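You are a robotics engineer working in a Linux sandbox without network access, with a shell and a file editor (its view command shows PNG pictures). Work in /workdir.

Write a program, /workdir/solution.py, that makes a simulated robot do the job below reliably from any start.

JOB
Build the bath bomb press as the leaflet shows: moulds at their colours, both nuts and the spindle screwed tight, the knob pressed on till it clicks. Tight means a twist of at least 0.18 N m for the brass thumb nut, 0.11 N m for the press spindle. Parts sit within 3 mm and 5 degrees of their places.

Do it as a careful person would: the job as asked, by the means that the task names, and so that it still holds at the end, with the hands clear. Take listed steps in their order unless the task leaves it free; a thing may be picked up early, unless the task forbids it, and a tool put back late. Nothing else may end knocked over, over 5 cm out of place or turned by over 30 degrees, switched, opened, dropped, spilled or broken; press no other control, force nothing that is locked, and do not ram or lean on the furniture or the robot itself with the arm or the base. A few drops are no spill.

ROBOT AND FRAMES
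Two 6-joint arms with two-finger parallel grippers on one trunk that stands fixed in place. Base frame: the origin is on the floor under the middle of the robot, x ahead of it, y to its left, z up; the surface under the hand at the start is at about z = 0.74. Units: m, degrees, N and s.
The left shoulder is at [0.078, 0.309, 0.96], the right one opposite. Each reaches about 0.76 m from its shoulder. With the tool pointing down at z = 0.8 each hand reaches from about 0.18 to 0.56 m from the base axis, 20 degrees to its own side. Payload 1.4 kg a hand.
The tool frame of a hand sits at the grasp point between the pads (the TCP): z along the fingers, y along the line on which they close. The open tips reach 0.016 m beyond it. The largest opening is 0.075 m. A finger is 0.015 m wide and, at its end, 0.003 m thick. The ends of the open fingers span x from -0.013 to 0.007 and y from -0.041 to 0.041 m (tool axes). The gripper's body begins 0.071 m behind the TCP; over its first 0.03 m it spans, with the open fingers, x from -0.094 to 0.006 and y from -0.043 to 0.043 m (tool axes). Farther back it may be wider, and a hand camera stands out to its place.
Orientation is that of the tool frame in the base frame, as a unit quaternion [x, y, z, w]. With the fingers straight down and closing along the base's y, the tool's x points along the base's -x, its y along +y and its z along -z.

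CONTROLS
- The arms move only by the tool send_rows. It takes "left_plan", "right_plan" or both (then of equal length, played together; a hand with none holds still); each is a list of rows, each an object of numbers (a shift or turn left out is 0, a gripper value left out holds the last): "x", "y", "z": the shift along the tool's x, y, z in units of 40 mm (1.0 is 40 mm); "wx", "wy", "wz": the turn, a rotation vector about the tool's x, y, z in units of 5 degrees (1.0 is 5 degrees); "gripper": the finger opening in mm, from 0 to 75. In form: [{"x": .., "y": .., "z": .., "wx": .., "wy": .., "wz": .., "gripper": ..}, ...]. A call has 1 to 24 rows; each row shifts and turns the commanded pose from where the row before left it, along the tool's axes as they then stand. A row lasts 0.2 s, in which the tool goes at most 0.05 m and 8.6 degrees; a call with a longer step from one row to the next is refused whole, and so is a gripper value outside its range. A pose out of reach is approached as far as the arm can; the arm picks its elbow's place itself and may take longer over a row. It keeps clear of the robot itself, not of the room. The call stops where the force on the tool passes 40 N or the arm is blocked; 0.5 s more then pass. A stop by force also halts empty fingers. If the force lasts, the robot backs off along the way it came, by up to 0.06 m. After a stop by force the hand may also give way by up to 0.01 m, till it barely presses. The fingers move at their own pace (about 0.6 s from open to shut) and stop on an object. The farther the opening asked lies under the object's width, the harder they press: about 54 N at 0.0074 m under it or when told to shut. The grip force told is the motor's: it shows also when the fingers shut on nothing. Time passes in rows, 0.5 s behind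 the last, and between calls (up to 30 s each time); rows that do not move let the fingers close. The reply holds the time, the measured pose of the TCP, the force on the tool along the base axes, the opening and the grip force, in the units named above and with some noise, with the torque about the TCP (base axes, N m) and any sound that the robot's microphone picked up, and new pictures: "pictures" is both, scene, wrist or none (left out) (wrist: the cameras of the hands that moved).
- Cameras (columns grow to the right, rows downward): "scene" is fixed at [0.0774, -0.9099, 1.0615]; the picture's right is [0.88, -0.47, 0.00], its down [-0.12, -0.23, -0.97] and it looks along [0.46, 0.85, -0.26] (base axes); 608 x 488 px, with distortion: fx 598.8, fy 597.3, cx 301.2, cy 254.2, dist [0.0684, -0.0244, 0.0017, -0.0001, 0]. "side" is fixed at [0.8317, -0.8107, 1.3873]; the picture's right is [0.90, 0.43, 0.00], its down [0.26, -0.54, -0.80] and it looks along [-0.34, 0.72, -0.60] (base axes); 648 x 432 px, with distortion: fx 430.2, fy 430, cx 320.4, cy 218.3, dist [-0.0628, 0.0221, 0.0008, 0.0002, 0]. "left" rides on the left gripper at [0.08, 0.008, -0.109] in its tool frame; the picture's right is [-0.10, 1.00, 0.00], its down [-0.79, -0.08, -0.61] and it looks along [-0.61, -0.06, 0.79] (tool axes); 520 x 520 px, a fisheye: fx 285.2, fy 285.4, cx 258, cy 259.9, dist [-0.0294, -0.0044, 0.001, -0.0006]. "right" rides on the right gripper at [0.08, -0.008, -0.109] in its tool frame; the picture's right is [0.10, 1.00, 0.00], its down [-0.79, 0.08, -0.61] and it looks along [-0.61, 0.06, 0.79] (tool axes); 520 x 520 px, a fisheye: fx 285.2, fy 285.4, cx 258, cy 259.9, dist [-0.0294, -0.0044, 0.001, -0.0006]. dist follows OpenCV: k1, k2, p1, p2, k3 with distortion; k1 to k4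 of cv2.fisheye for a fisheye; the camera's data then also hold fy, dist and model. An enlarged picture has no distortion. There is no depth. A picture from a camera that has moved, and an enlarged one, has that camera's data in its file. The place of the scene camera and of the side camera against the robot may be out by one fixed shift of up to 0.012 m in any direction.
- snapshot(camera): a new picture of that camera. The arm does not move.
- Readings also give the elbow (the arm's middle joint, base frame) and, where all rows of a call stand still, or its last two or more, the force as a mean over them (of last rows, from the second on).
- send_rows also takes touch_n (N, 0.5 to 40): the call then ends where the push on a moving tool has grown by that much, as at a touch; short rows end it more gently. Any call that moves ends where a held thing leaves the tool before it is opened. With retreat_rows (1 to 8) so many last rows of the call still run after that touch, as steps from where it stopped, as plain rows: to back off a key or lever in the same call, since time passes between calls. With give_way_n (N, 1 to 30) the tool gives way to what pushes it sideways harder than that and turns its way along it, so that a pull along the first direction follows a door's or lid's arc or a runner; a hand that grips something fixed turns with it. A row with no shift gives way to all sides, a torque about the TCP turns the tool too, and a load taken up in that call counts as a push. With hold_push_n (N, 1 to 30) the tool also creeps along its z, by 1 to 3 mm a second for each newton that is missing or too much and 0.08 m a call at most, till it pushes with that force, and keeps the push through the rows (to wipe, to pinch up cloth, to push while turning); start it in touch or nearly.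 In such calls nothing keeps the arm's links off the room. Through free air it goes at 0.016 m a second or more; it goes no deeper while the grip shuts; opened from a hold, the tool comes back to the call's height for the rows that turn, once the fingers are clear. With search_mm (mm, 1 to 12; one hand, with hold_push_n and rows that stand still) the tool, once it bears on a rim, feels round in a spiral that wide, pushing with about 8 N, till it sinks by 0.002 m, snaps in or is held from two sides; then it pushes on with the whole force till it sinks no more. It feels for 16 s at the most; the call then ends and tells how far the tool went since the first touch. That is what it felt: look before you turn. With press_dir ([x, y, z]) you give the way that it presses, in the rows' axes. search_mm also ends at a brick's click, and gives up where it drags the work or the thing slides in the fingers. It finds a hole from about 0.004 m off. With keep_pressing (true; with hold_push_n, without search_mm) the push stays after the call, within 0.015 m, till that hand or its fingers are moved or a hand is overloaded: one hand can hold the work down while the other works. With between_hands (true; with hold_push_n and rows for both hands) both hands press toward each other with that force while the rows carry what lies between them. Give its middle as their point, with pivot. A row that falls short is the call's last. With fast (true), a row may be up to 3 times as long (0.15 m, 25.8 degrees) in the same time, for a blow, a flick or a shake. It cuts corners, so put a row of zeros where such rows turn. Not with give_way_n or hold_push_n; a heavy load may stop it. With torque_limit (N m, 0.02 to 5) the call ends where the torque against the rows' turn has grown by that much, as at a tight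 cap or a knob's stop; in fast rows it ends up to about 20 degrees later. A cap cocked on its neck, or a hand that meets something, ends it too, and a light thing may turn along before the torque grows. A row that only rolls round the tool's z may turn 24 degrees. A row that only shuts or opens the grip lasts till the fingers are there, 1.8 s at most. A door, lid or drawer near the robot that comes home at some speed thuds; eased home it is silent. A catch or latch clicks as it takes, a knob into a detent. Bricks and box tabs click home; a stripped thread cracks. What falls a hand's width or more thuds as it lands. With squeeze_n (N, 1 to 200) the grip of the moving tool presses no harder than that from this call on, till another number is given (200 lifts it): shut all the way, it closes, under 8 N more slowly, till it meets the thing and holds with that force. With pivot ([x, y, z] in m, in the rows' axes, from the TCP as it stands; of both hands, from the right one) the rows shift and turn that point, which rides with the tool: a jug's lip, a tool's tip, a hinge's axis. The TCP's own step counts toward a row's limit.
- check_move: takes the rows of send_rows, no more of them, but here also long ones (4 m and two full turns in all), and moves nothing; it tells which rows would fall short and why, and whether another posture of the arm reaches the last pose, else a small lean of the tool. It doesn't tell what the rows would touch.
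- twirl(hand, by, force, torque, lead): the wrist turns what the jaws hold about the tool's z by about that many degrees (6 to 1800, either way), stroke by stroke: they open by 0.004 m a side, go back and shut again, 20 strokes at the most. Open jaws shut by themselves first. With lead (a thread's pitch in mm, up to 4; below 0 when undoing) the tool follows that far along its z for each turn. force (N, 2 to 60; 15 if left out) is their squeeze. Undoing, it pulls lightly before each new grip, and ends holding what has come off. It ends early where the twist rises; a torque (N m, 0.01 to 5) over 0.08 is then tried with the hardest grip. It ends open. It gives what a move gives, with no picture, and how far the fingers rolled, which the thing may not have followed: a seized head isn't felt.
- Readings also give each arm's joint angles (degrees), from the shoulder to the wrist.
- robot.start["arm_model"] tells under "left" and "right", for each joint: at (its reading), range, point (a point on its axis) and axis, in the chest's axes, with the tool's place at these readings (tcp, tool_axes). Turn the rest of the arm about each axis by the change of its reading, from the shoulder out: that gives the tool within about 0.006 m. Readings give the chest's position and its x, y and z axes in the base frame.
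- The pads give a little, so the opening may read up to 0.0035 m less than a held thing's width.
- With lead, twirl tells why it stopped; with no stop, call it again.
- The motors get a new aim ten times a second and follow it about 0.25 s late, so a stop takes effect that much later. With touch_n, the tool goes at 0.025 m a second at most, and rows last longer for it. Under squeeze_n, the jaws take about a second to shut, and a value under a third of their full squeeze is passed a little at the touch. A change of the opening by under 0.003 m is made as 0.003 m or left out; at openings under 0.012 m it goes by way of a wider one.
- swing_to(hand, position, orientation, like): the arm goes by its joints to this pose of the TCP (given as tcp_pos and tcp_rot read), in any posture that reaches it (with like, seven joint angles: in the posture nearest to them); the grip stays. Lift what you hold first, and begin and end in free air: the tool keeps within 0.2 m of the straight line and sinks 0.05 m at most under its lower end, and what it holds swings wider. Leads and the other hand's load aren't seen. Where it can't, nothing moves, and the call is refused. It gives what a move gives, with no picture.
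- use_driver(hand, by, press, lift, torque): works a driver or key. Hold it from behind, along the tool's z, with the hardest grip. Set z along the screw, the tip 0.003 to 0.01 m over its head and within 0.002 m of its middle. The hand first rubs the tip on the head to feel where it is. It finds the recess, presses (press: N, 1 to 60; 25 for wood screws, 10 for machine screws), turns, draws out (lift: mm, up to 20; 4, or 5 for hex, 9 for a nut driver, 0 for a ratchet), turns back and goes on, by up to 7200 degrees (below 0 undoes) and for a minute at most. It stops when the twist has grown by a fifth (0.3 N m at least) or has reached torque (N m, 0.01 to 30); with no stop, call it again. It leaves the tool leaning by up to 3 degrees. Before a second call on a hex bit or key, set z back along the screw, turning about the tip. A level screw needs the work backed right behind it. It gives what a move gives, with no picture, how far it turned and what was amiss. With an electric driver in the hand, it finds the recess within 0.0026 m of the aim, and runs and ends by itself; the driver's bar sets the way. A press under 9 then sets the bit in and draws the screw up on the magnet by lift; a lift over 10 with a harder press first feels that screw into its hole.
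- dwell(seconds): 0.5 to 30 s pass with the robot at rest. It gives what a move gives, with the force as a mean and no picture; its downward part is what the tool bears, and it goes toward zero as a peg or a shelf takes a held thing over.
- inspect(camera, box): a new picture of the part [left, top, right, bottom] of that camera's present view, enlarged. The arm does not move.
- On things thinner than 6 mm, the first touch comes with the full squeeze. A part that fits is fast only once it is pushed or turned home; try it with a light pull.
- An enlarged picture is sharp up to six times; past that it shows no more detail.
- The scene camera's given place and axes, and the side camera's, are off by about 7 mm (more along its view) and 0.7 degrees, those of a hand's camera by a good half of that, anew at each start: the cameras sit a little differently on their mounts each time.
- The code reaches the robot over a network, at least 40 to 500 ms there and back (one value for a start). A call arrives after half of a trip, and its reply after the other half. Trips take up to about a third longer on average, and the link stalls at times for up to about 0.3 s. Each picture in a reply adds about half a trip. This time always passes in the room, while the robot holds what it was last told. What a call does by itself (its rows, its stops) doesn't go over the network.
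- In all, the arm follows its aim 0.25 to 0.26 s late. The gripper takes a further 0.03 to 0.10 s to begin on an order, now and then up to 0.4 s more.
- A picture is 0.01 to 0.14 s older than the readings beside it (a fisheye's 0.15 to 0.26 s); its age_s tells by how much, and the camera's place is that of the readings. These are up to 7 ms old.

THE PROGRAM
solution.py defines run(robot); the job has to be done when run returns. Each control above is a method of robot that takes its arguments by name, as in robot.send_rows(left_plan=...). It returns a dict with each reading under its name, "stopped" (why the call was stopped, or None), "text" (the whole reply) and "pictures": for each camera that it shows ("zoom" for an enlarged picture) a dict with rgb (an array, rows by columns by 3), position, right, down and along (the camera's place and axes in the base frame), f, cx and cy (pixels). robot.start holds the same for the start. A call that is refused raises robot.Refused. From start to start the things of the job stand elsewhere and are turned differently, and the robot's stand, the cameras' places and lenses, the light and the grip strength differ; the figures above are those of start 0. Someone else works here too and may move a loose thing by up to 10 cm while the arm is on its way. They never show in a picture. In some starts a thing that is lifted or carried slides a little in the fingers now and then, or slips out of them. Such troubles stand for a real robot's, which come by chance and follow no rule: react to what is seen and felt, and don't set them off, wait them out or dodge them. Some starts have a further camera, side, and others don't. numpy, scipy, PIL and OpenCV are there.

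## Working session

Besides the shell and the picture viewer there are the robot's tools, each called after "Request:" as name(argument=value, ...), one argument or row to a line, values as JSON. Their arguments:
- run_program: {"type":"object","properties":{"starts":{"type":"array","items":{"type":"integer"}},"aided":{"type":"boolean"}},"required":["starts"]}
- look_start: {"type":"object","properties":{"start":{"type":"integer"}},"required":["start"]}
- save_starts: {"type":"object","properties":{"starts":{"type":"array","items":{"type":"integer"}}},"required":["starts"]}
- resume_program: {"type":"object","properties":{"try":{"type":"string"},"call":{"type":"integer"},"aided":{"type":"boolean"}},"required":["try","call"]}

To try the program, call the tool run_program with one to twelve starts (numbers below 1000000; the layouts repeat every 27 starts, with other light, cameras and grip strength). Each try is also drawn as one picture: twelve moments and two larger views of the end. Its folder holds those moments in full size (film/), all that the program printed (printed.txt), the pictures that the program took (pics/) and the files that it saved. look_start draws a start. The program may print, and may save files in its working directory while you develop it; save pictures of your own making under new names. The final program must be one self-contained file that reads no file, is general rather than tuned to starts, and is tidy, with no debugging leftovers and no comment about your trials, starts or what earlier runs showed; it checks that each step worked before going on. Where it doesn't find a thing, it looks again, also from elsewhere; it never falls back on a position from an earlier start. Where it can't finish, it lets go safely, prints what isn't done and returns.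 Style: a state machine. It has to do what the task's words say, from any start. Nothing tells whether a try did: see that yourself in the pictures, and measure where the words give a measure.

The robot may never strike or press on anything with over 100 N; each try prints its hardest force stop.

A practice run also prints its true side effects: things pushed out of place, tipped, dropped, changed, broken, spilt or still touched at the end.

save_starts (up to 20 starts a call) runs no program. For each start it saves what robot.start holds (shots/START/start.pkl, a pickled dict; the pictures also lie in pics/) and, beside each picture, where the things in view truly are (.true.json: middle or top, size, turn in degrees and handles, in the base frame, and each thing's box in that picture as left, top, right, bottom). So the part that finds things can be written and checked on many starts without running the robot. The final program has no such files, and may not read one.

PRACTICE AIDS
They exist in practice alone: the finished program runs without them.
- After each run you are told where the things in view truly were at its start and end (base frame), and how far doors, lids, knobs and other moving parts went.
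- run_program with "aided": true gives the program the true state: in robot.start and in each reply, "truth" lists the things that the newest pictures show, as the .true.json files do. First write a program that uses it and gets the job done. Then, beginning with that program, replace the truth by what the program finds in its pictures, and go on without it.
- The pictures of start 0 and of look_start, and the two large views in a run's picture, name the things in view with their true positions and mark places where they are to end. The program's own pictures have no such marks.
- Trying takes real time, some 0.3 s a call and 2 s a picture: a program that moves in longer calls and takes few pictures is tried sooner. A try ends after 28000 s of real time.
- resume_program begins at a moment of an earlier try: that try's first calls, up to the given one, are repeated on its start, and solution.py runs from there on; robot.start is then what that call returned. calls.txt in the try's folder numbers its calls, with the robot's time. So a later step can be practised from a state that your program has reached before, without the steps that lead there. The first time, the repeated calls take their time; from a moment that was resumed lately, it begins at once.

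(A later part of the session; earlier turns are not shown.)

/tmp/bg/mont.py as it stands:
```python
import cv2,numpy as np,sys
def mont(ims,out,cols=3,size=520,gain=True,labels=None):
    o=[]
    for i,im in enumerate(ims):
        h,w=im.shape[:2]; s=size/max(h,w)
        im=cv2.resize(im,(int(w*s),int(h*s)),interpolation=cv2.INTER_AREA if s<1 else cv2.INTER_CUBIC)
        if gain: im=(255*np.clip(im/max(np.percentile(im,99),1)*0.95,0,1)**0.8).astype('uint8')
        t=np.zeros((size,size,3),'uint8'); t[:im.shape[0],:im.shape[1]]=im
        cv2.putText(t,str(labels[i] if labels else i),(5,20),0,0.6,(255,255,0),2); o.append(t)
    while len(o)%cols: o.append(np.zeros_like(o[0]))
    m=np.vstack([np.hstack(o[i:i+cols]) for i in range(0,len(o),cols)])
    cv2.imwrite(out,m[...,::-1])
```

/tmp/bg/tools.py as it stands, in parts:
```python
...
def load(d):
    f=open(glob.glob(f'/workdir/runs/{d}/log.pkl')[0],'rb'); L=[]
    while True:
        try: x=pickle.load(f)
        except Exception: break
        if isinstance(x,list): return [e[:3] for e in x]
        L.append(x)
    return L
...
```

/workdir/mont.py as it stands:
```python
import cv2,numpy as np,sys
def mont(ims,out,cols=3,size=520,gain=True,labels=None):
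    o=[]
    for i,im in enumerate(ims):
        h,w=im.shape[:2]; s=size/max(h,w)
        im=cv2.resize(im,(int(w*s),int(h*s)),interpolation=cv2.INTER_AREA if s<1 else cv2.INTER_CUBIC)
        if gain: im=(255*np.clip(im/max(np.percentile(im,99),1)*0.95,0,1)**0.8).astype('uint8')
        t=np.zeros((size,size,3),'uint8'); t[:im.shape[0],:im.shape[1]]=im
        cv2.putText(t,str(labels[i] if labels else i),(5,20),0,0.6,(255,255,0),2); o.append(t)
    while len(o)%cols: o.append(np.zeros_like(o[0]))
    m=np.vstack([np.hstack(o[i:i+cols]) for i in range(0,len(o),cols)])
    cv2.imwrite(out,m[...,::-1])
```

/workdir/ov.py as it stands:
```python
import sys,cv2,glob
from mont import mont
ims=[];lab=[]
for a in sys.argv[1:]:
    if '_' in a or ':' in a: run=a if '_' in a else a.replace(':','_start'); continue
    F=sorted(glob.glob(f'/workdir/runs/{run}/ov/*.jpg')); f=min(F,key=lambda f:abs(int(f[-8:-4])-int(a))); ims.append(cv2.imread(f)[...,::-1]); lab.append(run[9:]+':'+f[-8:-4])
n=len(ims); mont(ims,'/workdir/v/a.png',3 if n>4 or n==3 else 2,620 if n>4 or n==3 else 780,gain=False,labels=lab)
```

```bash
cd /workdir; cat /tmp/t33a.txt | cut -c1-220; awk '$1>=385' runs/022_start27/notes.txt | cut -c1-170 | head -130
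```

```text
27 lower mould stance 0 0 [362. 240.] yaw 10 gap 6 cpu 3 ylo:l5 OK
27 lower mould stance 1 102 [391. 125.] yaw 94 gap 12 cpu 17 ylo:l60 (399,-20|16>0) ylo:l5 OK
27 lower mould stance 2 180 [276. 204.] yaw 261 gap 19 cpu 27 ylo:l130 (393,88|102>102) ylo:l70 (398,36|31>0) ylo:l5 OK
27 lower mould stance 0 0 [440.  74.] yaw 161 gap 30 cpu 3 ylo:l5 OK
27 lower mould stance 1 102 [387. 411.] yaw 182 gap 4 cpu 12 ylo:l70 (398,36|31>0) ylo:l5 OK
27 lower mould stance 2 180 [287. 223.] yaw 188 gap 30 cpu 28 ylo:l130 (393,88|102>102) ylo:l70 (398,36|31>0) ylo:l5 OK
27 lower mould stance 0 0 [385.  97.] yaw 103 gap 15 cpu 3 ylo:l5 OK
27 lower mould stance 1 102 [370. 157.] yaw 6 gap 3 cpu 14 ylo:l85 (399,91|47>0) ylo:l5 OK
27 sleeve stance 0 0 [519. 109.] yaw 264 gap 5 cpu 1 sle:l5 OK
27 sleeve stance 1 90 [443.  71.] yaw 27 gap 30 cpu 6 sle:l60 (399,99|12>0) sle:l0 OK
27 sleeve stance 0 0 [388.  85.] yaw 287 gap 18 cpu 1 sle:l0 OK
27 sleeve stance 1 90 [466. 114.] yaw 95 gap 4 cpu 4 sle:l40 OK
27 sleeve stance 0 0 [416.  71.] yaw 198 gap 30 cpu 1 sle:l0 OK
27 sleeve stance 1 90 [446. 109.] yaw 202 gap 7 cpu 6 sle:l60 (399,99|12>0) sle:l0 OK
27 sleeve stance 0 0 [419. 116.] yaw 233 gap 8 cpu 1 sle:l0 OK
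27 sleeve stance 1 90 [398.  69.] yaw 50 gap 15 cpu 4 sle:l55 OK
27 upper mould stance 0 0 [518. 100.] yaw 226 gap 13 cpu 2 yup:l0 OK
27 upper mould stance 1 79 [426.  92.] yaw 19 gap 26 cpu 5 yup:l55 OK
27 upper mould stance 2 180 [387. 103.] yaw 243 gap 18 cpu 25 yup:l135 (406,111|91>79) yup:r55 (399,-179|12>0) yup:r0 OK
27 upper mould stance 0 0 [392.   1.] yaw 139 gap 23 cpu 3 yup:l0 OK
27 upper mould stance 1 79 [386. 122.] yaw 230 gap 7 cpu 10 yup:l60 (399,-20|12>0) yup:l0 OK
27 upper mould stance 2 180 [413.  88.] yaw 346 gap 30 cpu 45 yup:l135 (406,111|91>79) yup:r55 (399,-179|12>0) yup:r0 OK
27 upper mould stance 0 0 [390.  23.] yaw 116 gap 21 cpu 19 yup:l0 OK
27 upper mould stance 1 79 [387. 114.] yaw 313 gap 11 cpu 18 yup:r45 OK
27 tube stance 0 0 [ 409. -266.] yaw 152 gap 6 cpu 11 tub:r20 OK
27 tube stance 1 90 [ 439. -143.] yaw 98 gap 30 cpu 17 tub:r70 OK
27 tube stance 0 0 [ 381. -212.] yaw 325 gap 30 cpu 21 tub:r20 OK
27 tube stance 1 90 [ 498. -233.] yaw 7 gap 16 cpu 24 tub:r65 OK
27 tube stance 0 0 [ 401. -267.] yaw 268 gap 13 cpu 20 tub:r20 OK
27 tube stance 1 90 [ 391. -301.] yaw 258 gap 16 cpu 20 tub:r60 OK
27 tube stance 0 0 [ 503. -224.] yaw 264 gap 30 cpu 27 tub:r20 OK
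27 tube stance 1 90 [ 456. -199.] yaw 179 gap 30 cpu 19 tub:r70 OK
27 plate stance 0 0 [435. -87.] yaw 5 gap 21 cpu 2 pla:r0 OK
27 plate stance 1 90 [388. -60.] yaw 3 gap 30 cpu 17 pla:r90 (484,-79|39>0) pla:r0 OK
27 plate stance 0 0 [441. -72.] yaw -27 gap 17 cpu 2 pla:r0 OK
27 plate stance 1 90 [436.  -3.] yaw -31 gap 9 cpu 91 pla:l80 (335,340|90>90) pla:l80 (335,340|90>90) pla:l80 (335,340|90>90) pla:l80 (335,340|90>90) pla:l80 (335,340|90>90) pla:l80 (335,340|90>90) FAIL
27 plate stance 0 0 [467. -60.] yaw -16 gap 17 cpu 1 pla:r0 OK
27 plate stance 1 90 [521. -52.] yaw -6 gap 11 cpu 55 pla:l55 (335,340|90>90) pla:l80 (335,340|90>90) pla:l80 (335,340|90>90) pla:l80 (335,340|90>90) pla:l80 (335,340|90>90) pla:l80 (335,340|90>90) FAIL
27 plate stance 0 0 [373. -56.] yaw -3 gap 3 cpu 3 pla:r5 (400,-79|0>0) pla:r0 OK
27 plate stance 1 90 [445. -61.] yaw -14 gap 30 cpu 9 pla:r90 (484,-79|39>0) pla:r0 OK
27 bar stance 0 0 [410.  -2.] yaw 15 gap 3 cpu 1 bar:l0 OK
27 bar stance 1 90 [425. -93.] yaw 22 gap 15 cpu 10 bar:r80 (385,-459|49>0) bar:r0 OK
27 bar stance 0 0 [428. -51.] yaw 6 gap 30 cpu 1 bar:r0 OK
27 bar stance 1 90 [467. -67.] yaw -26 gap 9 cpu 10 bar:l75 (345,420|49>0) bar:l0 OK
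27 bar stance 0 0 [519. -56.] yaw 4 gap 3 cpu 2 bar:r0 OK
27 bar stance 1 90 [463. -64.] yaw 24 gap 15 cpu 10 bar:r80 (385,-459|49>0) bar:r0 OK
27 bar stance 0 0 [483. -53.] yaw -6 gap 30 cpu 1 bar:r10 OK
27 bar stance 1 90 [439. -23.] yaw -16 gap 17 cpu 10 bar:l90 (345,340|49>0) bar:l0 OK
27 nut stance 0 0 [ 430. -219.] yaw 337 gap 30 cpu 1 nut:r0 OK
27 nut stance 1 90 [ 442. -243.] yaw 135 gap 8 cpu 4 nut:r75 (399,-118|34>0) nut:r0 OK
27 nut stance 2 180 [ 392. -184.] yaw 223 gap 30 cpu 9 nut:r145 (396,-186|95>90) nut:l60 (400,-60|11>0) nut:r0 OK
27 nut stance 0 0 [ 396. -245.] yaw 285 gap 15 cpu 1 nut:r0 OK
27 nut stance 1 90 [ 339. -245.] yaw 169 gap 30 cpu 4 nut:r75 (399,-118|34>0) nut:r0 OK
27 nut stance 2 180 [ 329. -182.] yaw 222 gap 6 cpu 10 nut:r145 (396,-186|95>90) nut:l60 (400,-60|11>0) nut:r0 OK
27 nut stance 0 0 [ 397. -274.] yaw 203 gap 13 cpu 1 nut:r0 OK
27 nut stance 1 90 [ 375. -350.] yaw 204 gap 30 cpu 4 nut:r60 (399,-119|23>0) nut:r0 OK
27 spindle stance 0 0 [ 369. -133.] yaw 298 gap 16 cpu 3 spi:r0 OK
27 spindle stance 1 75 [436. -89.] yaw 187 gap 30 cpu 26 spi:r80 (419,-146|90>90) spi:r45 OK
27 spindle stance 2 90 [ 625. -473.] yaw 119 gap 10 cpu 11 spi:r45 OK
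27 spindle stance 3 135 [ 412. -224.] yaw 176 gap 26 cpu 22 spi:r120 (399,-218|90>90) spi:l45 OK
27 spindle stance 4 180 [369. -55.] yaw 138 gap 13 cpu 23 spi:r145 (382,-210|100>90) spi:r70 OK
27 spindle stance 0 0 [ 576. -504.] yaw 157 gap 12 cpu 2 spi:r25 OK
27 spindle stance 1 75 [ 442. -184.] yaw 110 gap 30 cpu 4 spi:l30 OK
27 spindle stance 2 90 [ 636. -489.] yaw 315 gap 9 cpu 6 spi:r125 (380,-213|90>90) spi:l60 OK
27 knob stance 0 0 [ 465. -185.] yaw 160 gap 30 cpu 1 kno:r0 OK
27 knob stance 1 90 [ 383. -164.] yaw 77 gap 13 cpu 5 kno:l40 OK
27 knob stance 2 180 [ 386. -525.] yaw 327 gap 22 cpu 6 kno:r145 (392,-193|90>90) kno:l60 OK
27 knob stance 0 0 [ 384. -116.] yaw 104 gap 15 cpu 3 kno:r15 OK
27 knob stance 1 90 [ 388. -211.] yaw 168 gap 30 cpu 6 kno:r60 (399,-119|19>0) kno:r0 OK
27 knob stance 2 180 [ 364. -339.] yaw 238 gap 30 cpu 6 kno:r145 (393,-191|94>90) kno:l60 OK
27 knob stance 0 0 [ 334. -400.] yaw 85 gap 30 cpu 1 kno:r0 OK
27 knob stance 1 90 [ 418. -199.] yaw 134 gap 30 cpu 6 kno:r70 (399,-118|29>0) kno:r0 OK
 385  699     look l base:0.88
 385  699     align [-0.49  1.13  0.68  0.29  0.19  0.36]
 386  702     align [ 0.25 -1.41 -1.96 -0.11  0.1  -0.13]
 387  704     align [-0.75 -0.82  0.03 -0.27  0.1  -0.21]
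 388  705     align [ 0.03  0.22  1.02 -0.12 -0.22  0.28]
 390  707     look r base:0.95 plate:0.95
 391  707     look l base:0.89
 391  707   entered [ 0.09  0.36 -5.6  -0.08 -0.15 -0.14]
 391  707 == lower plate right
 393  711     look r base:0.88 plate:0.92
 394  711     look l base:0.79
 394  711   seated [ 0.35  0.48  3.5   0.17  0.1  -0.12]
 394  711 == release plate right
 397  716     look r base:0.94 plate:0.94
 398  716     look l base:0.82 plate:0.96
 398  716   sits [0.43 0.57 0.7 ] [ 0.14  0.57 -0.39] 0.3
 398  716 == tick_off plate right
 398  716   ticked [ 0.24  0.49 63.06]
 398  716 == choose plate right
 398  716   sits [355.32 -85.31 -98.04] [351.36 -85.28 -98.18] 0.4
 398  716 == plan bar right
 398  716   plan right False -0.29 1.32 [ 0.16  0.42 -0.89] [644.31 -85.69 755.62] [-0.  0.  1.]
 398  716 == grasp bar right
 398  716   route left 0.97 0.0
 399  723   route right 0.888 0.0
 402  732     look r bar:0.92
 402  732   at grasp [ -1.22   0.21 -52.5   -0.25  -0.54  -0.01]
 404  734   shifted bar [-0.62  1.81  0.08  0.02 -0.16  0.04] 0.85 0.97
 404  734     look r bar:0.97
 404  734   at grasp [ -1.88   2.07 -28.49  -0.15  -0.03   0.12]
 406  737     look r bar:0.90
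 406  737   at grasp [-1.1   0.96 -1.18 -0.17 -0.    0.07]
 407  739   took bar 32.8
 409  741     look r bar:0.92
 409  741   in hand [ 2.43 -0.1   0.22 -0.48 -0.04 -0.1 ]
 409  741 == set_down bar right
 409  741   stage [ 360.6 -500.   744.2] [0.28 0.   0.96] [0. 0. 1.]
 409  741   route right 0.86 0.0
 411  748     look r bar:0.90
 413  753   set down [ 1.53 -1.76  1.95 -0.35 -0.39 -0.17]
 416  756     look r bar:0.88
 416  756 == choose bar right
 416  756   sits [  71.44 -502.8  -114.75] [  74.41 -502.77 -117.48] 3.3
 416  756 == plan bar right
 416  756   plan right True 0.88 0.48 [ 0.  0. -1.] [ 363.14 -502.74  739.56] [-0.05 -0.01  1.  ]
 416  756 == grasp bar right
 416  756   route right 0.812 0.0
 418  759     look r bar:0.91
 418  759   at grasp [ -0.56  -1.59 -50.18  -0.55   0.84  -0.16]
 420  762     look r bar:0.95
 420  762   at grasp [ -0.89   0.57 -28.85  -0.25  -0.07   0.15]
 422  765     look r bar:0.91
 422  765   at grasp [ 0.92 -0.16 -0.74 -0.56 -0.04  0.09]
 423  767   took bar 29.9
 425  769     look r bar:0.94
 425  769   in hand [-0.88 -0.11  0.76 -0.36 -0.24  0.13]
 425  769 == bring bar right
 425  769   route right 0.94 0.0
 428  778     look r base:0.86 bar:0.80
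 428  778   route left 0.97 0.0
 430  783     look l base:0.90
 430  783 == enter bar right
 430  783     align [-5.23  2.65  7.26  0.54  1.35  0.16]
 431  786     align [-0.86 -0.92 -1.61 -0.02  0.31  0.01]
 432  786     look r base:0.91 bar:0.80
 433  786     look l base:0.95
 433  786     align [-0.93 -0.2  -1.5  -0.02  0.04  0.11]
 434  789     align [ 0.96  0.94  2.01  0.3  -0.12  0.11]
 435  790     align [ 0.3   0.83  0.8   0.31 -0.13 -0.37]
 436  791     align [-0.37 -0.94  0.42  0.38 -0.03  0.44]
 437  793     align [-0.23  0.35 -0.5   0.07  0.28 -0.21]
 440  796   shifted bar [ 0.05 -0.75  0.05 -1.69 -0.   -0.21] 0.7 0.83
 440  796     look r base:0.92 bar:0.83
 441  796     look l base:0.94
 441  796   entered [ 0.96  0.14 -2.93  1.58 -0.54 -0.25]
 441  796 == lower bar right
 443  800   shifted bar [ 0.09 -0.98 -0.4  -4.5  -0.07  0.06] 0.51 0.82
 443  800     look r base:0.91 bar:0.82
 444  800     look l base:0.95
 444  800   seated [ 1.28  0.39 11.48  5.15 -0.85 -0.26]
 446  804   shifted bar [ 0.1  -1.36 -0.44 -4.89 -0.01  0.08] 0.6 0.89
 446  804     look r base:0.94 bar:0.89
 447  804     look l base:0.96
 447  804   seated [ 1.31  0.44 11.42  5.24 -0.81 -0.28]
 447  804 TROUBLE the bar sticks
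 447  804 == recover bar right
 448  807   stopped: right hand out of reach, approached as far as the arm can
 448  807 TROUBLE right hand out of reach, approached as far as the arm can
 448  807 == recover bar right
 449  808   stopped: right hand out of reach, approached as far as the arm can
 449  808 TROUBLE right hand out of reach, approached as far as the arm can
 449  808 == recover bar right
 450  809   stopped: right hand out of reach, approached as far as the arm can
 450  809 TROUBLE right hand out of reach, approached as far as the arm can
 450  809 == recover bar right
 451  810   stopped: right hand out of reach, approached as far as the arm can
 451  810 TROUBLE right hand out of reach, approached as far as the arm can
 451  810 == recover bar right
 452  811   stopped: right hand out of reach, approached as far as the arm can
 452  811 TROUBLE right hand out of reach, approached as far as the arm can
 452  811 == recover bar right
 453  812   stopped: right hand out of reach, approached as far as the arm can
 453  812 TROUBLE right hand out of reach, approached as far as the arm can
 453  812 == recover bar right
 454  813   stopped: right hand out of reach, approached as far as the arm can
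 454  813 TROUBLE right hand out of reach, approached as far as the arm can
 454  813 == recover bar right
 455  814   stopped: right hand out of reach, approached as far as the arm can
 455  814 TROUBLE right hand out of reach, approached as far as the arm can
 455  814 == recover bar right
 456  816   stopped: right hand out of reach, approached as far as the arm can
 456  816 TROUBLE right hand out of reach, approached as far as the arm can
 456  816 == recover bar right
 457  817   stopped: right hand out of reach, approached as far as the arm can
 457  817 TROUBLE right hand out of reach, approached as far as the arm can
 457  817 == recover bar right
 458  818   stopped: right hand out of reach, approached as far as the arm can
 458  818 TROUBLE right hand out of reach, approached as far as the arm can
 458  818 == recover bar right
 459  819   stopped: right hand out of reach, approached as far as the arm can
 459  819 TROUBLE right hand out of reach, approached as far as the arm can
 459  819 == recover bar right
 459  819 == finish bar right
 460  821   stopped: stopped in row 3 (right hand): the force on the tool changed by as much as was asked; the commanded pose now lies on the row's line, as far along as 
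 460  821   route left 0.97 0.0
 463  827   route right 0.97 0.0
```

```bash
cd /workdir; cat cl.py; python cl.py 022:27 441 450 | cut -c1-260; python - <<'E'
from tools import *
L=load('022_start27')
print(L[448][2]['text'][:1500]); print(L[448][1])
E
python ov.py 022:27 440 441 446 447
```

```text
import sys; from tools import *
from lib import *
run,a,b=sys.argv[1].replace(':','_start'),int(sys.argv[2]),int(sys.argv[3]); L=load(run)
for i in range(a,b+1):
    n,k,r=L[i]
    if n=='snapshot': print(i,'snap',k['camera']); continue
    sides=[s for s in('left','right') if s+'_plan' in k]
    for s in sides:
        print(i,s[0],len(k[s+'_plan']),{x:y for x,y in k.items() if 'plan' not in x},'t%.0f'%r.get('clock',0),np.round(r[s+'_tcp_pos'],3),np.round(np.array(r[s+'_joint angles'])[JOINTS]),'F',r[s+'_contact_force'],'g',r[s+'_grip_width'],r['stopped'] or '', (r['text'].split('\n')[0][:150] if len(sys.argv)>4 else ''))
441 snap left
442 r 5 {} t800 [0.3  0.01 0.89] [ 55.  37.  75.  67.  89. -35.] F [-0.1, -1.7, 0.3] g 0.0299  
443 snap right
444 snap left
445 r 6 {} t804 [0.3  0.01 0.89] [ 56.  42.  69.  73.  91. -34.] F [-0.7, -0.2, 3.0] g 0.0299  
446 snap right
447 snap left
448 r 9 {} t807 [0.3  0.01 0.89] [ 56.  42.  69.  73.  91. -34.] F [0.2, -0.3, 3.1] g 0.0299  
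449 r 7 {} t808 [0.3  0.01 0.89] [ 56.  42.  69.  73.  91. -34.] F [-0.5, -1.0, 3.3] g 0.0299  
450 r 7 {} t809 [0.3  0.01 0.89] [ 56.  42.  69.  73.  91. -34.] F [-0.1, -1.3, 2.8] g 0.0299  
clock: 806.6
left_tcp_pos: [0.3508, 0.2124, 0.9393]
left_tcp_rot: [-0.474, 0.867, -0.03, -0.149]
left_contact_force: [0.5, -0.4, 0.3]
left_ft_torque: [0.03, -0.01, -0.01]
left_grip_width: 0.0644
left_gripper_force: 0.0
left_joint angles: [3.2, 22.3, 0.0, 92.1, 78.4, 78.2, 59.2]
left_elbow: [0.18, 0.2927, 1.204]
right_tcp_pos: [0.302, 0.0132, 0.8922]
right_tcp_rot: [0.709, -0.704, 0.016, 0.027]
right_contact_force: [0.2, -0.3, 3.1]
right_ft_torque: [0.22, 0.03, -0.06]
right_grip_width: 0.0299
right_gripper_force: 54.3
right_joint angles: [56.4, 41.5, 0.0, 68.8, 73.2, 91.3, -34.0]
right_elbow: [0.1678, -0.138, 1.158]
right hand out of reach, approached as far as the arm can: row 1 (row 1: the arm would meet the other arm; short by 0.008 m and 1.0 degrees)
right joints allow a turn about the tool's z of: [160.0, 0.0]
chest position: [-0.0001, -0.0001, 0.9601]
chest axes: [[1.0, 0.0, 0.0], [0.0, 1.0, 0.0], [0.0, 0.0, 1.0]]
{'right_plan': [{'x': 0.02340924578183943, 'y': -0.03347264084234414, 'z': -0.21084219106339008, 'wx': 0.0762684414446731, 'wy': -0.133689959037817, 'wz': 0.054412386504789086}, {'x': 0.03390830441903081, 'y': -0.012825756043086112, 'z': -0.2576942289617995, 'wx': 0.0437462372816117, 'wy': -0.10150618560489277, 'wz': 0.048695873614565906}, {'x': 0.026100992142030766, 'y': 0.0014982092532492275, 'z': -0.2595662615808736, 'wx': 0.007012586578084286, 'wy': -0.01330969093766199, 'wz': -0.0017790781725272708}, {'x': 0.02541676704204375, 'y': 0.001809814743575222, 'z': -0.2597564094575955, 'wx': 0.0005743014763592174, 'wy': 0.0018546711124121425, 'wz': -0.014529935888376555},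 {'x': 0.02534396164443082, 'y': 0.0017716953815943848, 'z': -0.2596229419554008, 'wx': 0.0005924917064045855, 'wy': 0.0018249172597689732, 'wz': -0.01452255155558849}, {'x': 0.024948226336854104, 'y': 0.0028570553163867474, 'z': -0.21780826239821138, 'wx': -0.028299112408415327, 'wy': 0.043859699912393114, 'wz': -0.015877193925546006}, {'x': 0.024298801006705263, 'y': 0.003643829219250605, 'z': -0.2194505826738441, 'wx': -0.027137130805781208, 'wy': 0.04203900258752214, 'wz': -0.0025603882811564204}, {'x': 0.014057216717596084, 'y': 0.0025438181271458804, 'z': -0.12932900842110573, 'wx': 0.00030639738749433, 'wy': 0.0008604501695639752, 'wz': -9.779583436432498e-06}, {}]}
```

View /workdir/v/a.png

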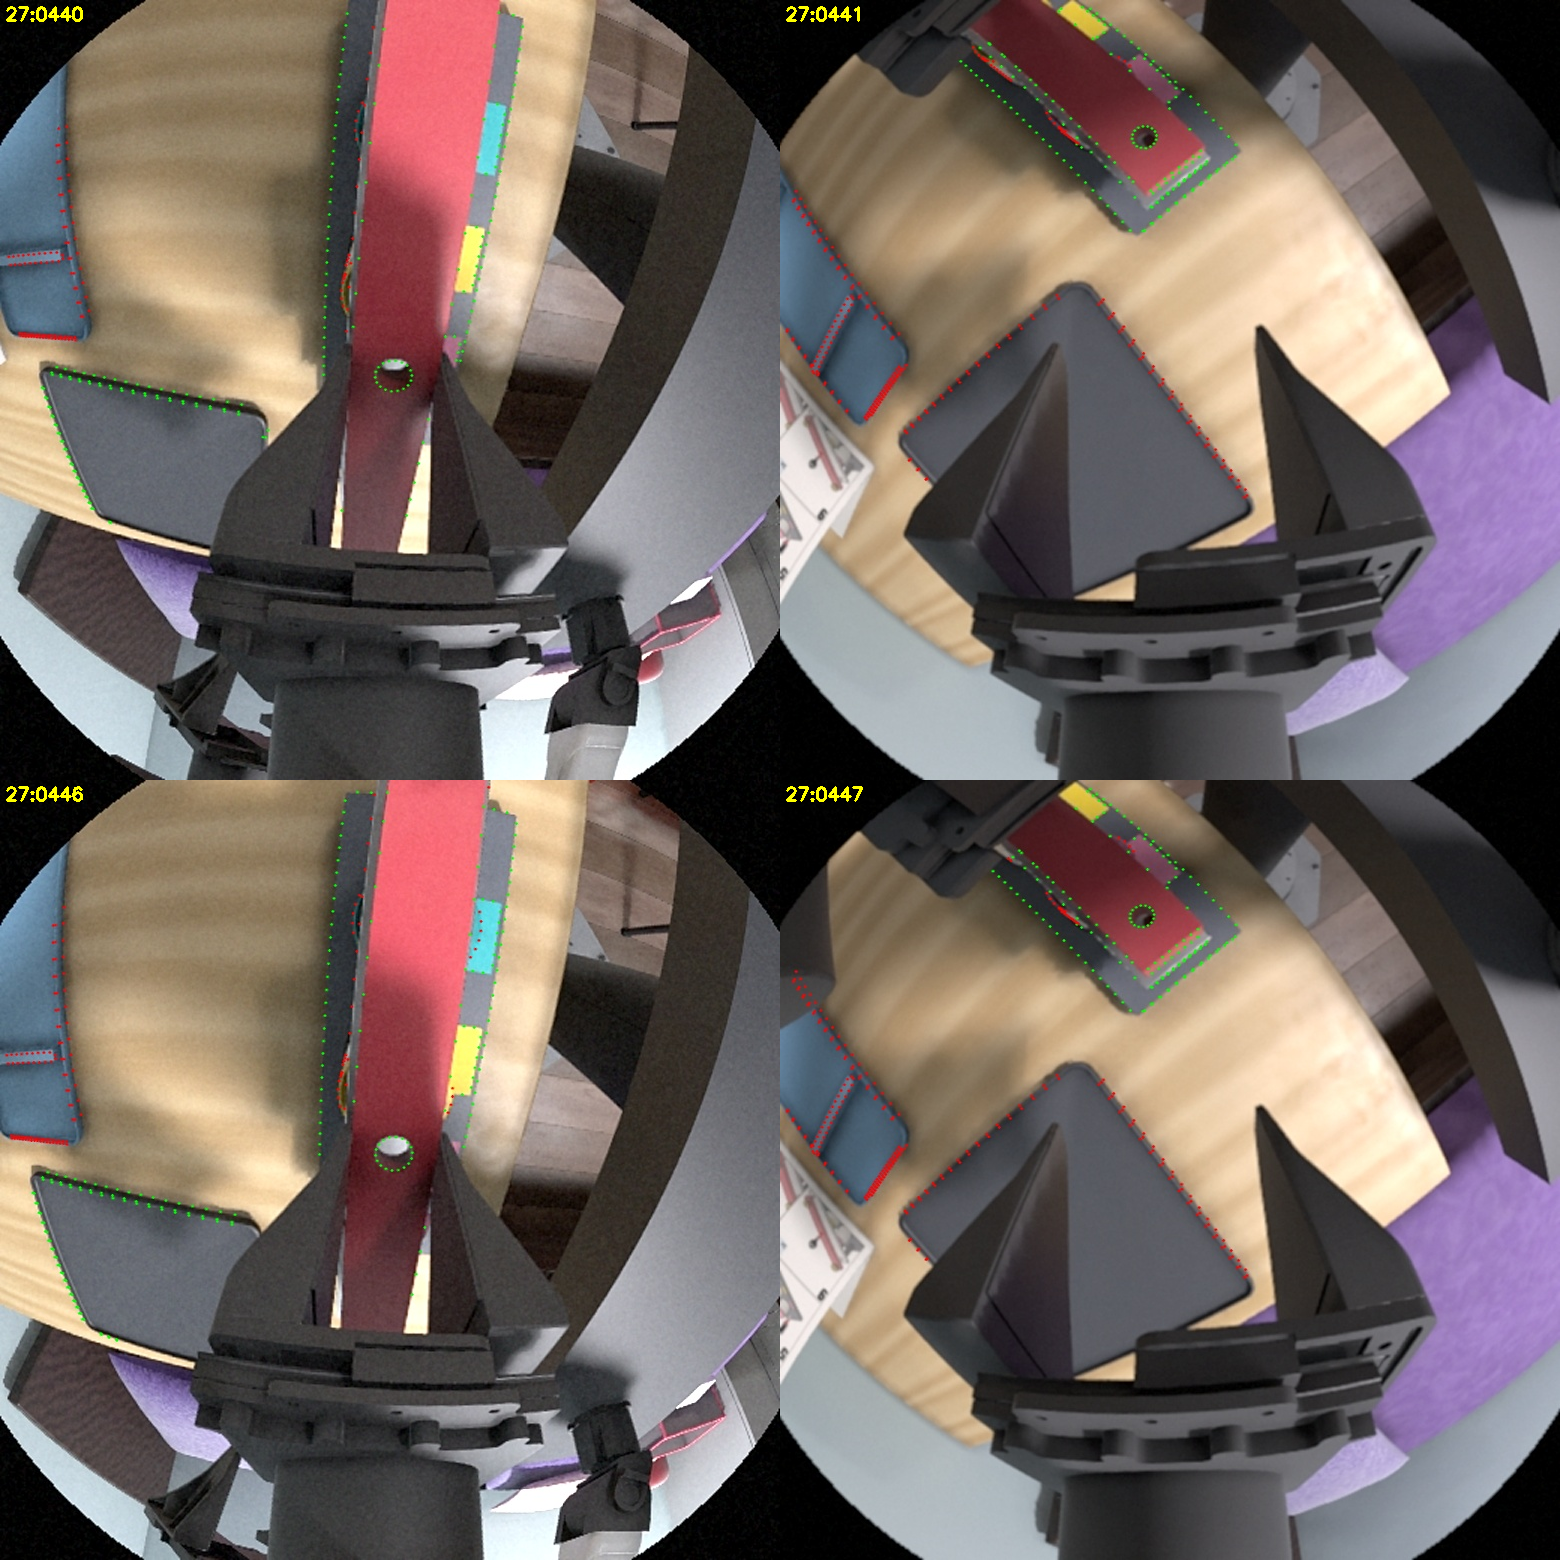

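```bash
cd /workdir; awk '$1>=388 && $1<=449' runs/022_start29/notes.txt | cut -c1-170 | grep -v "route\|== choose\|== plan\|sits"
```

```text
 388  642     look r base:0.89 plate:0.93
 389  642     look l base:0.85 plate:0.87
 389  642 == tick_off plate right
 389  642   ticked [ 0.57 -0.13 63.12]
 389  642   plan right False -0.6 0.52 [ 0.16  0.42 -0.89] [ 649.26 -150.46  755.67] [-0.01  0.07  1.  ]
 389  642 == grasp bar right
 393  657   shifted bar [ 2.09 -0.89  0.36 -0.04 -0.2  -0.4 ] 0.74 0.95
 393  657     look r bar:0.95
 393  657   at grasp [ -3.53   0.8  -51.15  -0.31  -0.45  -0.24]
 395  660   shifted bar [-0.69  3.42  0.01  0.05 -0.19  0.35] 0.75 0.94
 395  660     look r bar:0.94
 395  660   at grasp [ -2.35  -0.61 -29.06   0.46  -0.41   0.24]
 397  664 TROUBLE the right hand is held up
 397  664 == recover bar right
 400  667   shifted bar [ 6.25 -0.55 -0.49 -0.04 -0.15  0.63] 0.12 0.96
 400  667     look r bar:0.96
 400  667   plan right False -1.09 0.72 [ 0.14 -0.57 -0.81] [ 656.58 -148.47  755.23] [-0.01  0.07  1.  ]
 400  667 == grasp bar right
 403  682     look r bar:0.91
 403  682   at grasp [ -0.52  -5.07 -52.6    0.29   0.16  -0.23]
 405  685   shifted bar [-0.02 -1.5  -0.17  0.03 -0.08 -0.2 ] 0.86 0.95
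 405  685     look r bar:0.95
 405  685   at grasp [ -1.11  -0.31 -28.42  -0.09   0.15  -0.39]
 407  687   shifted bar [ 1.49 -1.26 -0.36 -0.04  0.    0.26] 0.73 0.89
 407  687     look r bar:0.89
 407  687   at grasp [-1.96 -4.11 -7.16  0.44 -0.05  0.51]
 409  690     look r bar:0.90
 409  690   at grasp [ -0.28   7.77 -20.38  -0.43  -0.19   0.02]
 411  692   shifted bar [-0.62  1.08 -0.04 -0.02 -0.03  0.09] 0.85 0.95
 411  692     look r bar:0.95
 411  692   at grasp [  2.65   1.19 -27.25  -0.39   0.57  -0.06]
 413  694   shifted bar [ 0.67 -2.14 -0.24 -0.01 -0.04 -0.07] 0.8 0.92
 413  694     look r bar:0.92
 413  694   at grasp [-1.89 -4.75 -6.69  0.05 -0.03 -0.15]
 415  698 TROUBLE the right hand is held up
 415  698 == recover bar right
 418  701   shifted bar [ 3.63 -0.62  0.84  0.47  0.02  0.24] 0.29 0.94
 418  701     look r bar:0.94
 418  701   plan right False -0.73 0.52 [ 0.16  0.42 -0.89] [ 661.35 -151.65  755.71] [-0.02  0.06  1.  ]
 418  701 == grasp bar right
 421  714   shifted bar [ 0.45  4.12  0.26  0.31 -0.39  0.3 ] 0.86 0.96
 421  714     look r bar:0.96
 421  714   at grasp [ -2.57  -0.03 -49.09   0.55  -0.51   0.47]
 423  716     look r bar:0.93
 423  716   at grasp [  1.04   3.46 -30.93  -0.52  -0.05  -0.31]
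 425  718   shifted bar [ 0.28 -2.02 -0.13  0.01  0.04 -0.08] 0.76 0.92
 425  718     look r bar:0.92
 425  718   at grasp [  0.82  -1.72 -27.45   0.49   0.02   0.12]
 427  722 TROUBLE the right hand is held up
 427  722 == recover bar right
 430  725   shifted bar [ 4.25  1.14 -0.39  0.05  0.1   1.01] 0.53 0.98
 430  725     look r bar:0.98
 430  725   plan right False -1.08 0.72 [ 0.14 -0.57 -0.81] [ 666.24 -148.08  755.42] [-0.03  0.05  1.  ]
 430  725 == grasp bar right
 433  740     look r bar:0.97
 433  740   at grasp [ -0.03   3.26 -47.79  -0.25   0.07  -0.42]
 435  742     look r bar:0.91
 435  742   at grasp [  0.41  -1.19 -28.23   0.15   0.25  -0.2 ]
 437  744   shifted bar [ 1.74 -1.6  -0.24  0.1   0.04 -0.26] 0.74 0.9
 437  744     look r bar:0.90
 437  744   at grasp [-2.14 -4.74 -6.88  0.63 -0.2  -0.01]
 439  747   shifted bar [-0.45  2.67  0.26  0.07 -0.07  0.1 ] 0.77 0.91
 439  747     look r bar:0.91
 439  747   at grasp [  1.47   8.93 -18.39  -0.43   0.05  -0.02]
 441  749     look r bar:0.92
 441  749   at grasp [  1.37   0.54 -28.46  -0.68   0.28  -0.09]
 443  751   shifted bar [ 1.77 -3.46 -0.38  0.11  0.12 -0.02] 0.65 0.92
 443  751     look r bar:0.92
 443  751   at grasp [-3.52 -4.68 -6.94  0.86  0.02  0.08]
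 445  755 TROUBLE the right hand is held up
 445  755 == recover bar right
 448  758   shifted bar [ 31.62   1.86 -13.71   2.46  -0.07  -6.95] 0.17 0.87
 448  758     look r bar:0.87
 448  758 TROUBLE the bar is out of reach
 448  758 == recover bar right
```

```bash
cd /workdir; awk '$1>=355 && $1<=500' runs/022_start28/notes.txt | cut -c1-170 | grep -v "route\|== choose\|== plan\|sits\|align"
```

```text
 356  668     look r plate:0.96
 356  668   at grasp [ -0.67   0.17 -28.07  -0.17  -0.05  -0.09]
 358  671     look r plate:0.91
 358  671   at grasp [ 0.32  0.51 -0.19 -0.11 -0.12 -0.18]
 359  673   took plate 43.5
 361  675     look r plate:0.93
 361  675   in hand [-0.   -0.02 -0.7  -0.02 -0.25  0.21]
 361  675 == bring plate right
 363  680     look r plate:0.80
 364  684   stopped: left hand out of reach, approached as far as the arm can
 364  684 TROUBLE left hand out of reach, approached as far as the arm can
 364  684 == recover plate right
 366  686     look r plate:0.96
 366  686 == set_down plate right
 366  686   stage [ 400. -120.  740.] [0. 0. 1.] [0. 0. 1.]
 369  694     look r plate:0.92
 371  698   set down [-1.03 -0.59 -0.64 -0.06  0.08 -0.05]
 374  701     look r plate:0.97
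 374  701   plan right True 0.01 0.42 [ 0.17  0.   -0.98] [ 399.43 -121.07  739.02] [-0.04  0.01  1.  ]
 374  701 == grasp plate right
 377  712     look r plate:0.92 bar:0.46
 377  712   at grasp [  0.57  -0.61 -50.44  -0.28  -0.52  -0.11]
 379  714     look r plate:0.95 bar:0.39
 379  714   at grasp [ -0.58  -0.81 -28.21  -0.46   0.04  -0.28]
 381  717     look r plate:0.91 bar:0.34
 381  717   at grasp [-0.37  0.61 -0.76 -0.06  0.14 -0.11]
 382  719   took plate 43.7
 384  721     look r plate:0.88 bar:0.46
 384  721   in hand [ 0.57  0.07  0.18  0.28 -0.34  0.05]
 384  721 == bring plate right
 385  724   stopped: stopped in row 4 (right hand): the held thing left the tool; the commanded pose is now the measured one
 385  724 TROUBLE a part has slipped out of the fingers
 385  724 == recover plate right
 388  727     look r plate:0.34 bar:0.42
 388  727   lost plate [ 406.16 -120.35  820.59]
 388  727 == search plate right
 390  732     look r 
 392  738     look r 
 392  738   found plate 0.93 [ 392.57 -124.44  739.86] [0. 0. 1.]
 392  738   unsure
 392  738   plan right True 0.44 0.02 [ 0.17  0.   -0.98] [ 392.57 -124.44  739.86] [0. 0. 1.]
 392  738 == grasp plate right
 394  757     look r plate:0.97
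 394  757   at grasp [  0.36   1.53 -50.77   0.09  -0.12  -0.04]
 396  760     look r plate:0.93
 396  760   at grasp [ -1.83   0.59 -28.6    0.07  -0.35  -0.11]
 398  763     look r plate:0.92
 398  763   at grasp [ 1.23 -0.65 -0.72  0.03  0.38 -0.11]
 399  765   took plate 43.7
 401  767     look r plate:0.90
 401  767   in hand [-0.48 -0.07  0.47 -0.26 -0.64  0.14]
 401  767 == bring plate right
 403  772     look r base:1.00 plate:0.90
 405  776     look l base:0.68
 405  776 == enter plate right
 408  779     look r base:0.99 plate:0.94
 409  779     look l base:0.67
 411  783     look r base:0.78 plate:0.90
 412  783   shifted plate [ 0.22 -0.68 -1.53  0.25 -0.33 -0.3 ] 0.79 0.88
 412  783     look l base:0.68
 412  783   entered [ 0.15 -0.55 -7.11 -0.03 -0.77 -0.07]
 415  787     look r base:0.93 plate:0.88
 416  787   shifted plate [ 0.06  1.02 -1.84  0.33 -0.35  0.47] 0.67 0.93
 416  787     look l base:0.70
 423  797     look r base:0.92 plate:0.85
 424  797     look l base:0.68
 424  797   entered [ 0.17 -0.87 -5.49 -0.7   0.13 -0.26]
 424  797 == lower plate right
 426  801   shifted plate [ 0.11  0.32  1.48  0.9  -0.04 -0.13] 0.86 0.95
 426  801     look r base:0.93 plate:0.95
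 427  801     look l base:0.64
 427  801   seated [ 0.07  0.15  5.1   0.65 -0.36 -0.11]
 427  801 == release plate right
 430  805     look r base:0.92 plate:0.92
 431  805     look l base:0.69 plate:0.96
 431  805 == tick_off plate right
 431  805   ticked [-0.07 -0.01 63.13]
 431  805   plan right False -1.38 1.02 [ 0.15  0.5  -0.85] [ 686.09 -157.14  748.9 ] [0.07 0.04 1.  ]
 431  805 == grasp bar right
 435  820     look r bar:0.19
 435  820 TROUBLE the bar is not where it was
 435  820 == recover bar right
 438  824   shifted bar [-4.34 38.83  3.56  1.52 -3.66  2.7 ] 0.33 0.56
 438  824     look r bar:0.56
 438  824   plan right False -1.43 1.02 [ 0.15  0.5  -0.85] [ 684.04 -117.84  750.63] [0.01 0.02 1.  ]
 438  824 == grasp bar right
 440  828   shifted bar [-7.82  3.4   1.03  0.68 -1.55  0.31] 0.25 0.62
 440  828     look r bar:0.62
 440  828   at grasp [ -5.52   5.38 -42.94   2.01  -1.06   0.2 ]
 442  831   shifted bar [-1.1  -5.13  0.56  0.21 -1.12  0.14] 0.49 0.6
 442  831     look r bar:0.60
 442  831   at grasp [  6.74   7.02 -30.91   0.64  -0.17   0.07]
 444  833     look r bar:0.39
 444  833 TROUBLE the bar is not where it was
 444  833 == recover bar right
 447  838     look r bar:0.62
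 447  838   plan right False -0.44 0.52 [ 0.16  0.42 -0.89] [ 676.02 -119.27  751.77] [-0.04  0.    1.  ]
 447  838 == grasp bar right
 449  843     look r bar:0.68
 449  843   at grasp [  0.52   2.78 -53.9   -0.16   0.03  -0.02]
 451  845     look r bar:0.64
 451  845   at grasp [  0.12   0.84 -27.99  -0.01   0.08   0.09]
 453  848     look r bar:0.56
 453  848   at grasp [ 0.43  1.96 -2.11 -0.11  0.13  0.1 ]
 455  852 TROUBLE the right hand is held up
 455  852 == recover bar right
 458  855   shifted bar [ 6.76  1.7   0.84 -0.46 -4.81 -0.25] 0.38 0.58
 458  855     look r bar:0.58
 458  855   plan right False -0.49 0.42 [ 0.16  0.34 -0.93] [ 682.87 -117.77  752.23] [-0.13  0.01  0.99]
 458  855 == grasp bar right
 460  860     look r bar:0.51
 460  860   at grasp [  0.13   3.22 -50.89  -0.43   0.08   0.07]
 462  862     look r bar:0.41
 462  862 TROUBLE the bar is not where it was
 462  862 == recover bar right
 465  867   shifted bar [  1.24 -16.45   0.93   1.03  -4.28   0.55] 0.45 0.56
 465  867     look r bar:0.56
 465  867   plan right False -0.63 0.32 [ 0.17  0.26 -0.95] [ 683.8  -133.77  752.29] [-0.2  -0.01  0.98]
 465  867 == grasp bar right
 467  872     look r bar:0.24
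 467  872 TROUBLE the bar is not where it was
 467  872 == recover bar right
 470  876   shifted bar [ 0.81 13.01 -0.3   0.89 -5.01 -0.16] 0.44 0.59
 470  876     look r bar:0.59
 470  876   plan right False -0.36 0.32 [ 0.17  0.26 -0.95] [ 684.54 -120.63  752.2 ] [-0.28 -0.02  0.96]
 470  876 == grasp bar right
 472  881     look r bar:0.30
 472  881 TROUBLE the bar is not where it was
 472  881 == recover bar right
 475  885     look r nut:0.48 bar:0.23
 475  885   lost bar [ 684.53 -120.71  752.2 ]
 475  885 == search bar right
 477  892     look r 
 479  896     look r 
 479  896   found bar 0.8 [ 676.63 -158.67  753.12] [ 1.   -0.    0.01]
 479  896   unsure
 479  896   plan right False -0.41 0.97 [ 0.07 -0.91 -0.42] [ 690.63 -158.68  753.19] [-1.    0.   -0.01]
 479  896 == grasp bar right
 481  907     look r bar:0.73
 481  907   at grasp [  2.64   1.45 -52.42  -1.36   0.02  -0.35]
 483  909   shifted bar [-0.33  5.4   4.67  0.1   0.98  0.06] 0.26 0.7
 483  909     look r bar:0.70
 483  909   at grasp [ -5.07  -1.7  -24.79  -0.21   0.06  -0.02]
 485  912   shifted bar [ 0.77  7.63 -3.19  0.26  0.8  -0.08] 0.31 0.63
 485  912     look r bar:0.63
 485  912   at grasp [-8.86 -2.98 -2.34 -0.97 -0.47  0.2 ]
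 485  912 TROUBLE a pose is out of reach
 485  912 == recover bar right
 488  916   shifted bar [-9.16 -0.13 16.46  0.58  8.99 -1.65] 0.18 0.96
 488  916     look r nut:0.39 nut:0.33 bar:0.96
 488  916   plan right False -1.33 1.27 [ 0.11 -0.77 -0.63] [ 674.83 -145.62  745.63] [-0.98 -0.02  0.19]
 488  916 == grasp bar right
 490  921   shifted bar [  9.42 -11.68 -18.49   0.35  -2.62   0.22] 0.47 0.73
 490  921     look r bar:0.73
 490  921   at grasp [ 13.47  -7.7  -56.6    1.12   0.06   0.42]
 492  924     look r bar:0.23
 492  924 TROUBLE the bar is not where it was
 492  924 == recover bar right
 495  929   shifted bar [-0.02 -0.38  5.29 -1.14 -5.4   1.47] 0.34 0.8
 495  929     look r bar:0.80
 495  929   plan right False -1.22 1.47 [ 0.09 -0.87 -0.49] [ 689.64 -157.76  751.19] [-1.   -0.01  0.06]
 495  929 == grasp bar right
 497  933     look r bar:0.82
 497  933   at grasp [  0.39  -0.99 -49.45   0.5    0.09   0.22]
 499  936     look r bar:0.85
 499  936   at grasp [  0.96   5.54 -31.99  -0.67  -0.06  -0.12]
```

```bash
cd /workdir; python cl.py 022:29 391 416 | grep -v snap | cut -c1-200; python ov.py 022:29 395 400 407 409 413 418
```

```text
391 r 24 {} t656 [ 0.61 -0.12  0.83] [11. 59. 57. 41. 81. 78.] F [-1.7, -0.8, 0.9] g 0.0416  
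392 r 5 {} t657 [ 0.65 -0.16  0.82] [ 8. 60. 58. 35. 86. 91.] F [-1.6, -1.1, 0.5] g 0.0416  
394 r 5 {} t660 [ 0.65 -0.15  0.8 ] [ 9. 65. 54. 35. 86. 91.] F [-1.5, -0.4, 0.2] g 0.0416  
396 r 5 {} t662 [ 0.67 -0.14  0.79] [ 9. 70. 47. 35. 85. 92.] F [-3.8, -1.3, 2.8] g 0.0416  
397 r 4 {} t664 [ 0.67 -0.14  0.79] [ 9. 69. 48. 34. 85. 91.] F [1.0, 0.2, 0.0] g 0.0416  
398 r 1 {'squeeze_n': 200} t665 [ 0.67 -0.14  0.79] [ 9. 69. 49. 33. 85. 91.] F [-0.5, -0.4, 0.5] g 0.0537  
399 r 7 {} t667 [ 0.67 -0.15  0.83] [ 9. 65. 46. 40. 85. 92.] F [0.6, -0.3, 0.3] g 0.0537  
401 r 24 {} t680 [ 0.54 -0.17  0.82] [ 25.  68.  39.  70. 114. -32.] F [3.3, 1.9, -0.3] g 0.0416  
402 r 9 {} t682 [ 0.65 -0.13  0.81] [ 26.  65.  55.  28. 115. -75.] F [-0.1, -0.3, 1.5] g 0.0416  
404 r 5 {} t685 [ 0.66 -0.14  0.79] [ 25.  70.  51.  27. 114. -76.] F [-1.8, -1.4, 0.9] g 0.0416  
406 r 5 {} t687 [ 0.67 -0.14  0.78] [ 24.  76.  42.  29. 114. -76.] F [-2.4, 0.3, 1.2] g 0.0416  
408 r 5 {} t690 [ 0.66 -0.14  0.78] [ 25.  70.  53.  25. 113. -76.] F [1.8, 0.9, 0.2] g 0.0416  
410 r 3 {} t692 [ 0.66 -0.14  0.79] [ 25.  70.  51.  27. 114. -76.] F [-5.1, -2.8, 0.2] g 0.0416  
412 r 5 {} t694 [ 0.67 -0.14  0.78] [ 24.  77.  41.  30. 113. -77.] F [-2.3, -0.3, 1.4] g 0.0416  
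414 r 3 {} t696 [ 0.68 -0.14  0.78] [ 24.  77.  42.  28. 114. -77.] F [-0.5, 0.2, 2.7] g 0.0416  
415 r 5 {} t698 [ 0.68 -0.14  0.78] [ 24.  76.  42.  28. 114. -77.] F [1.3, 0.2, 0.0] g 0.0416  
416 r 1 {'squeeze_n': 200} t699 [ 0.68 -0.14  0.78] [ 24.  76.  41.  28. 114. -77.] F [0.4, 0.5, 0.0] g 0.0537  
```

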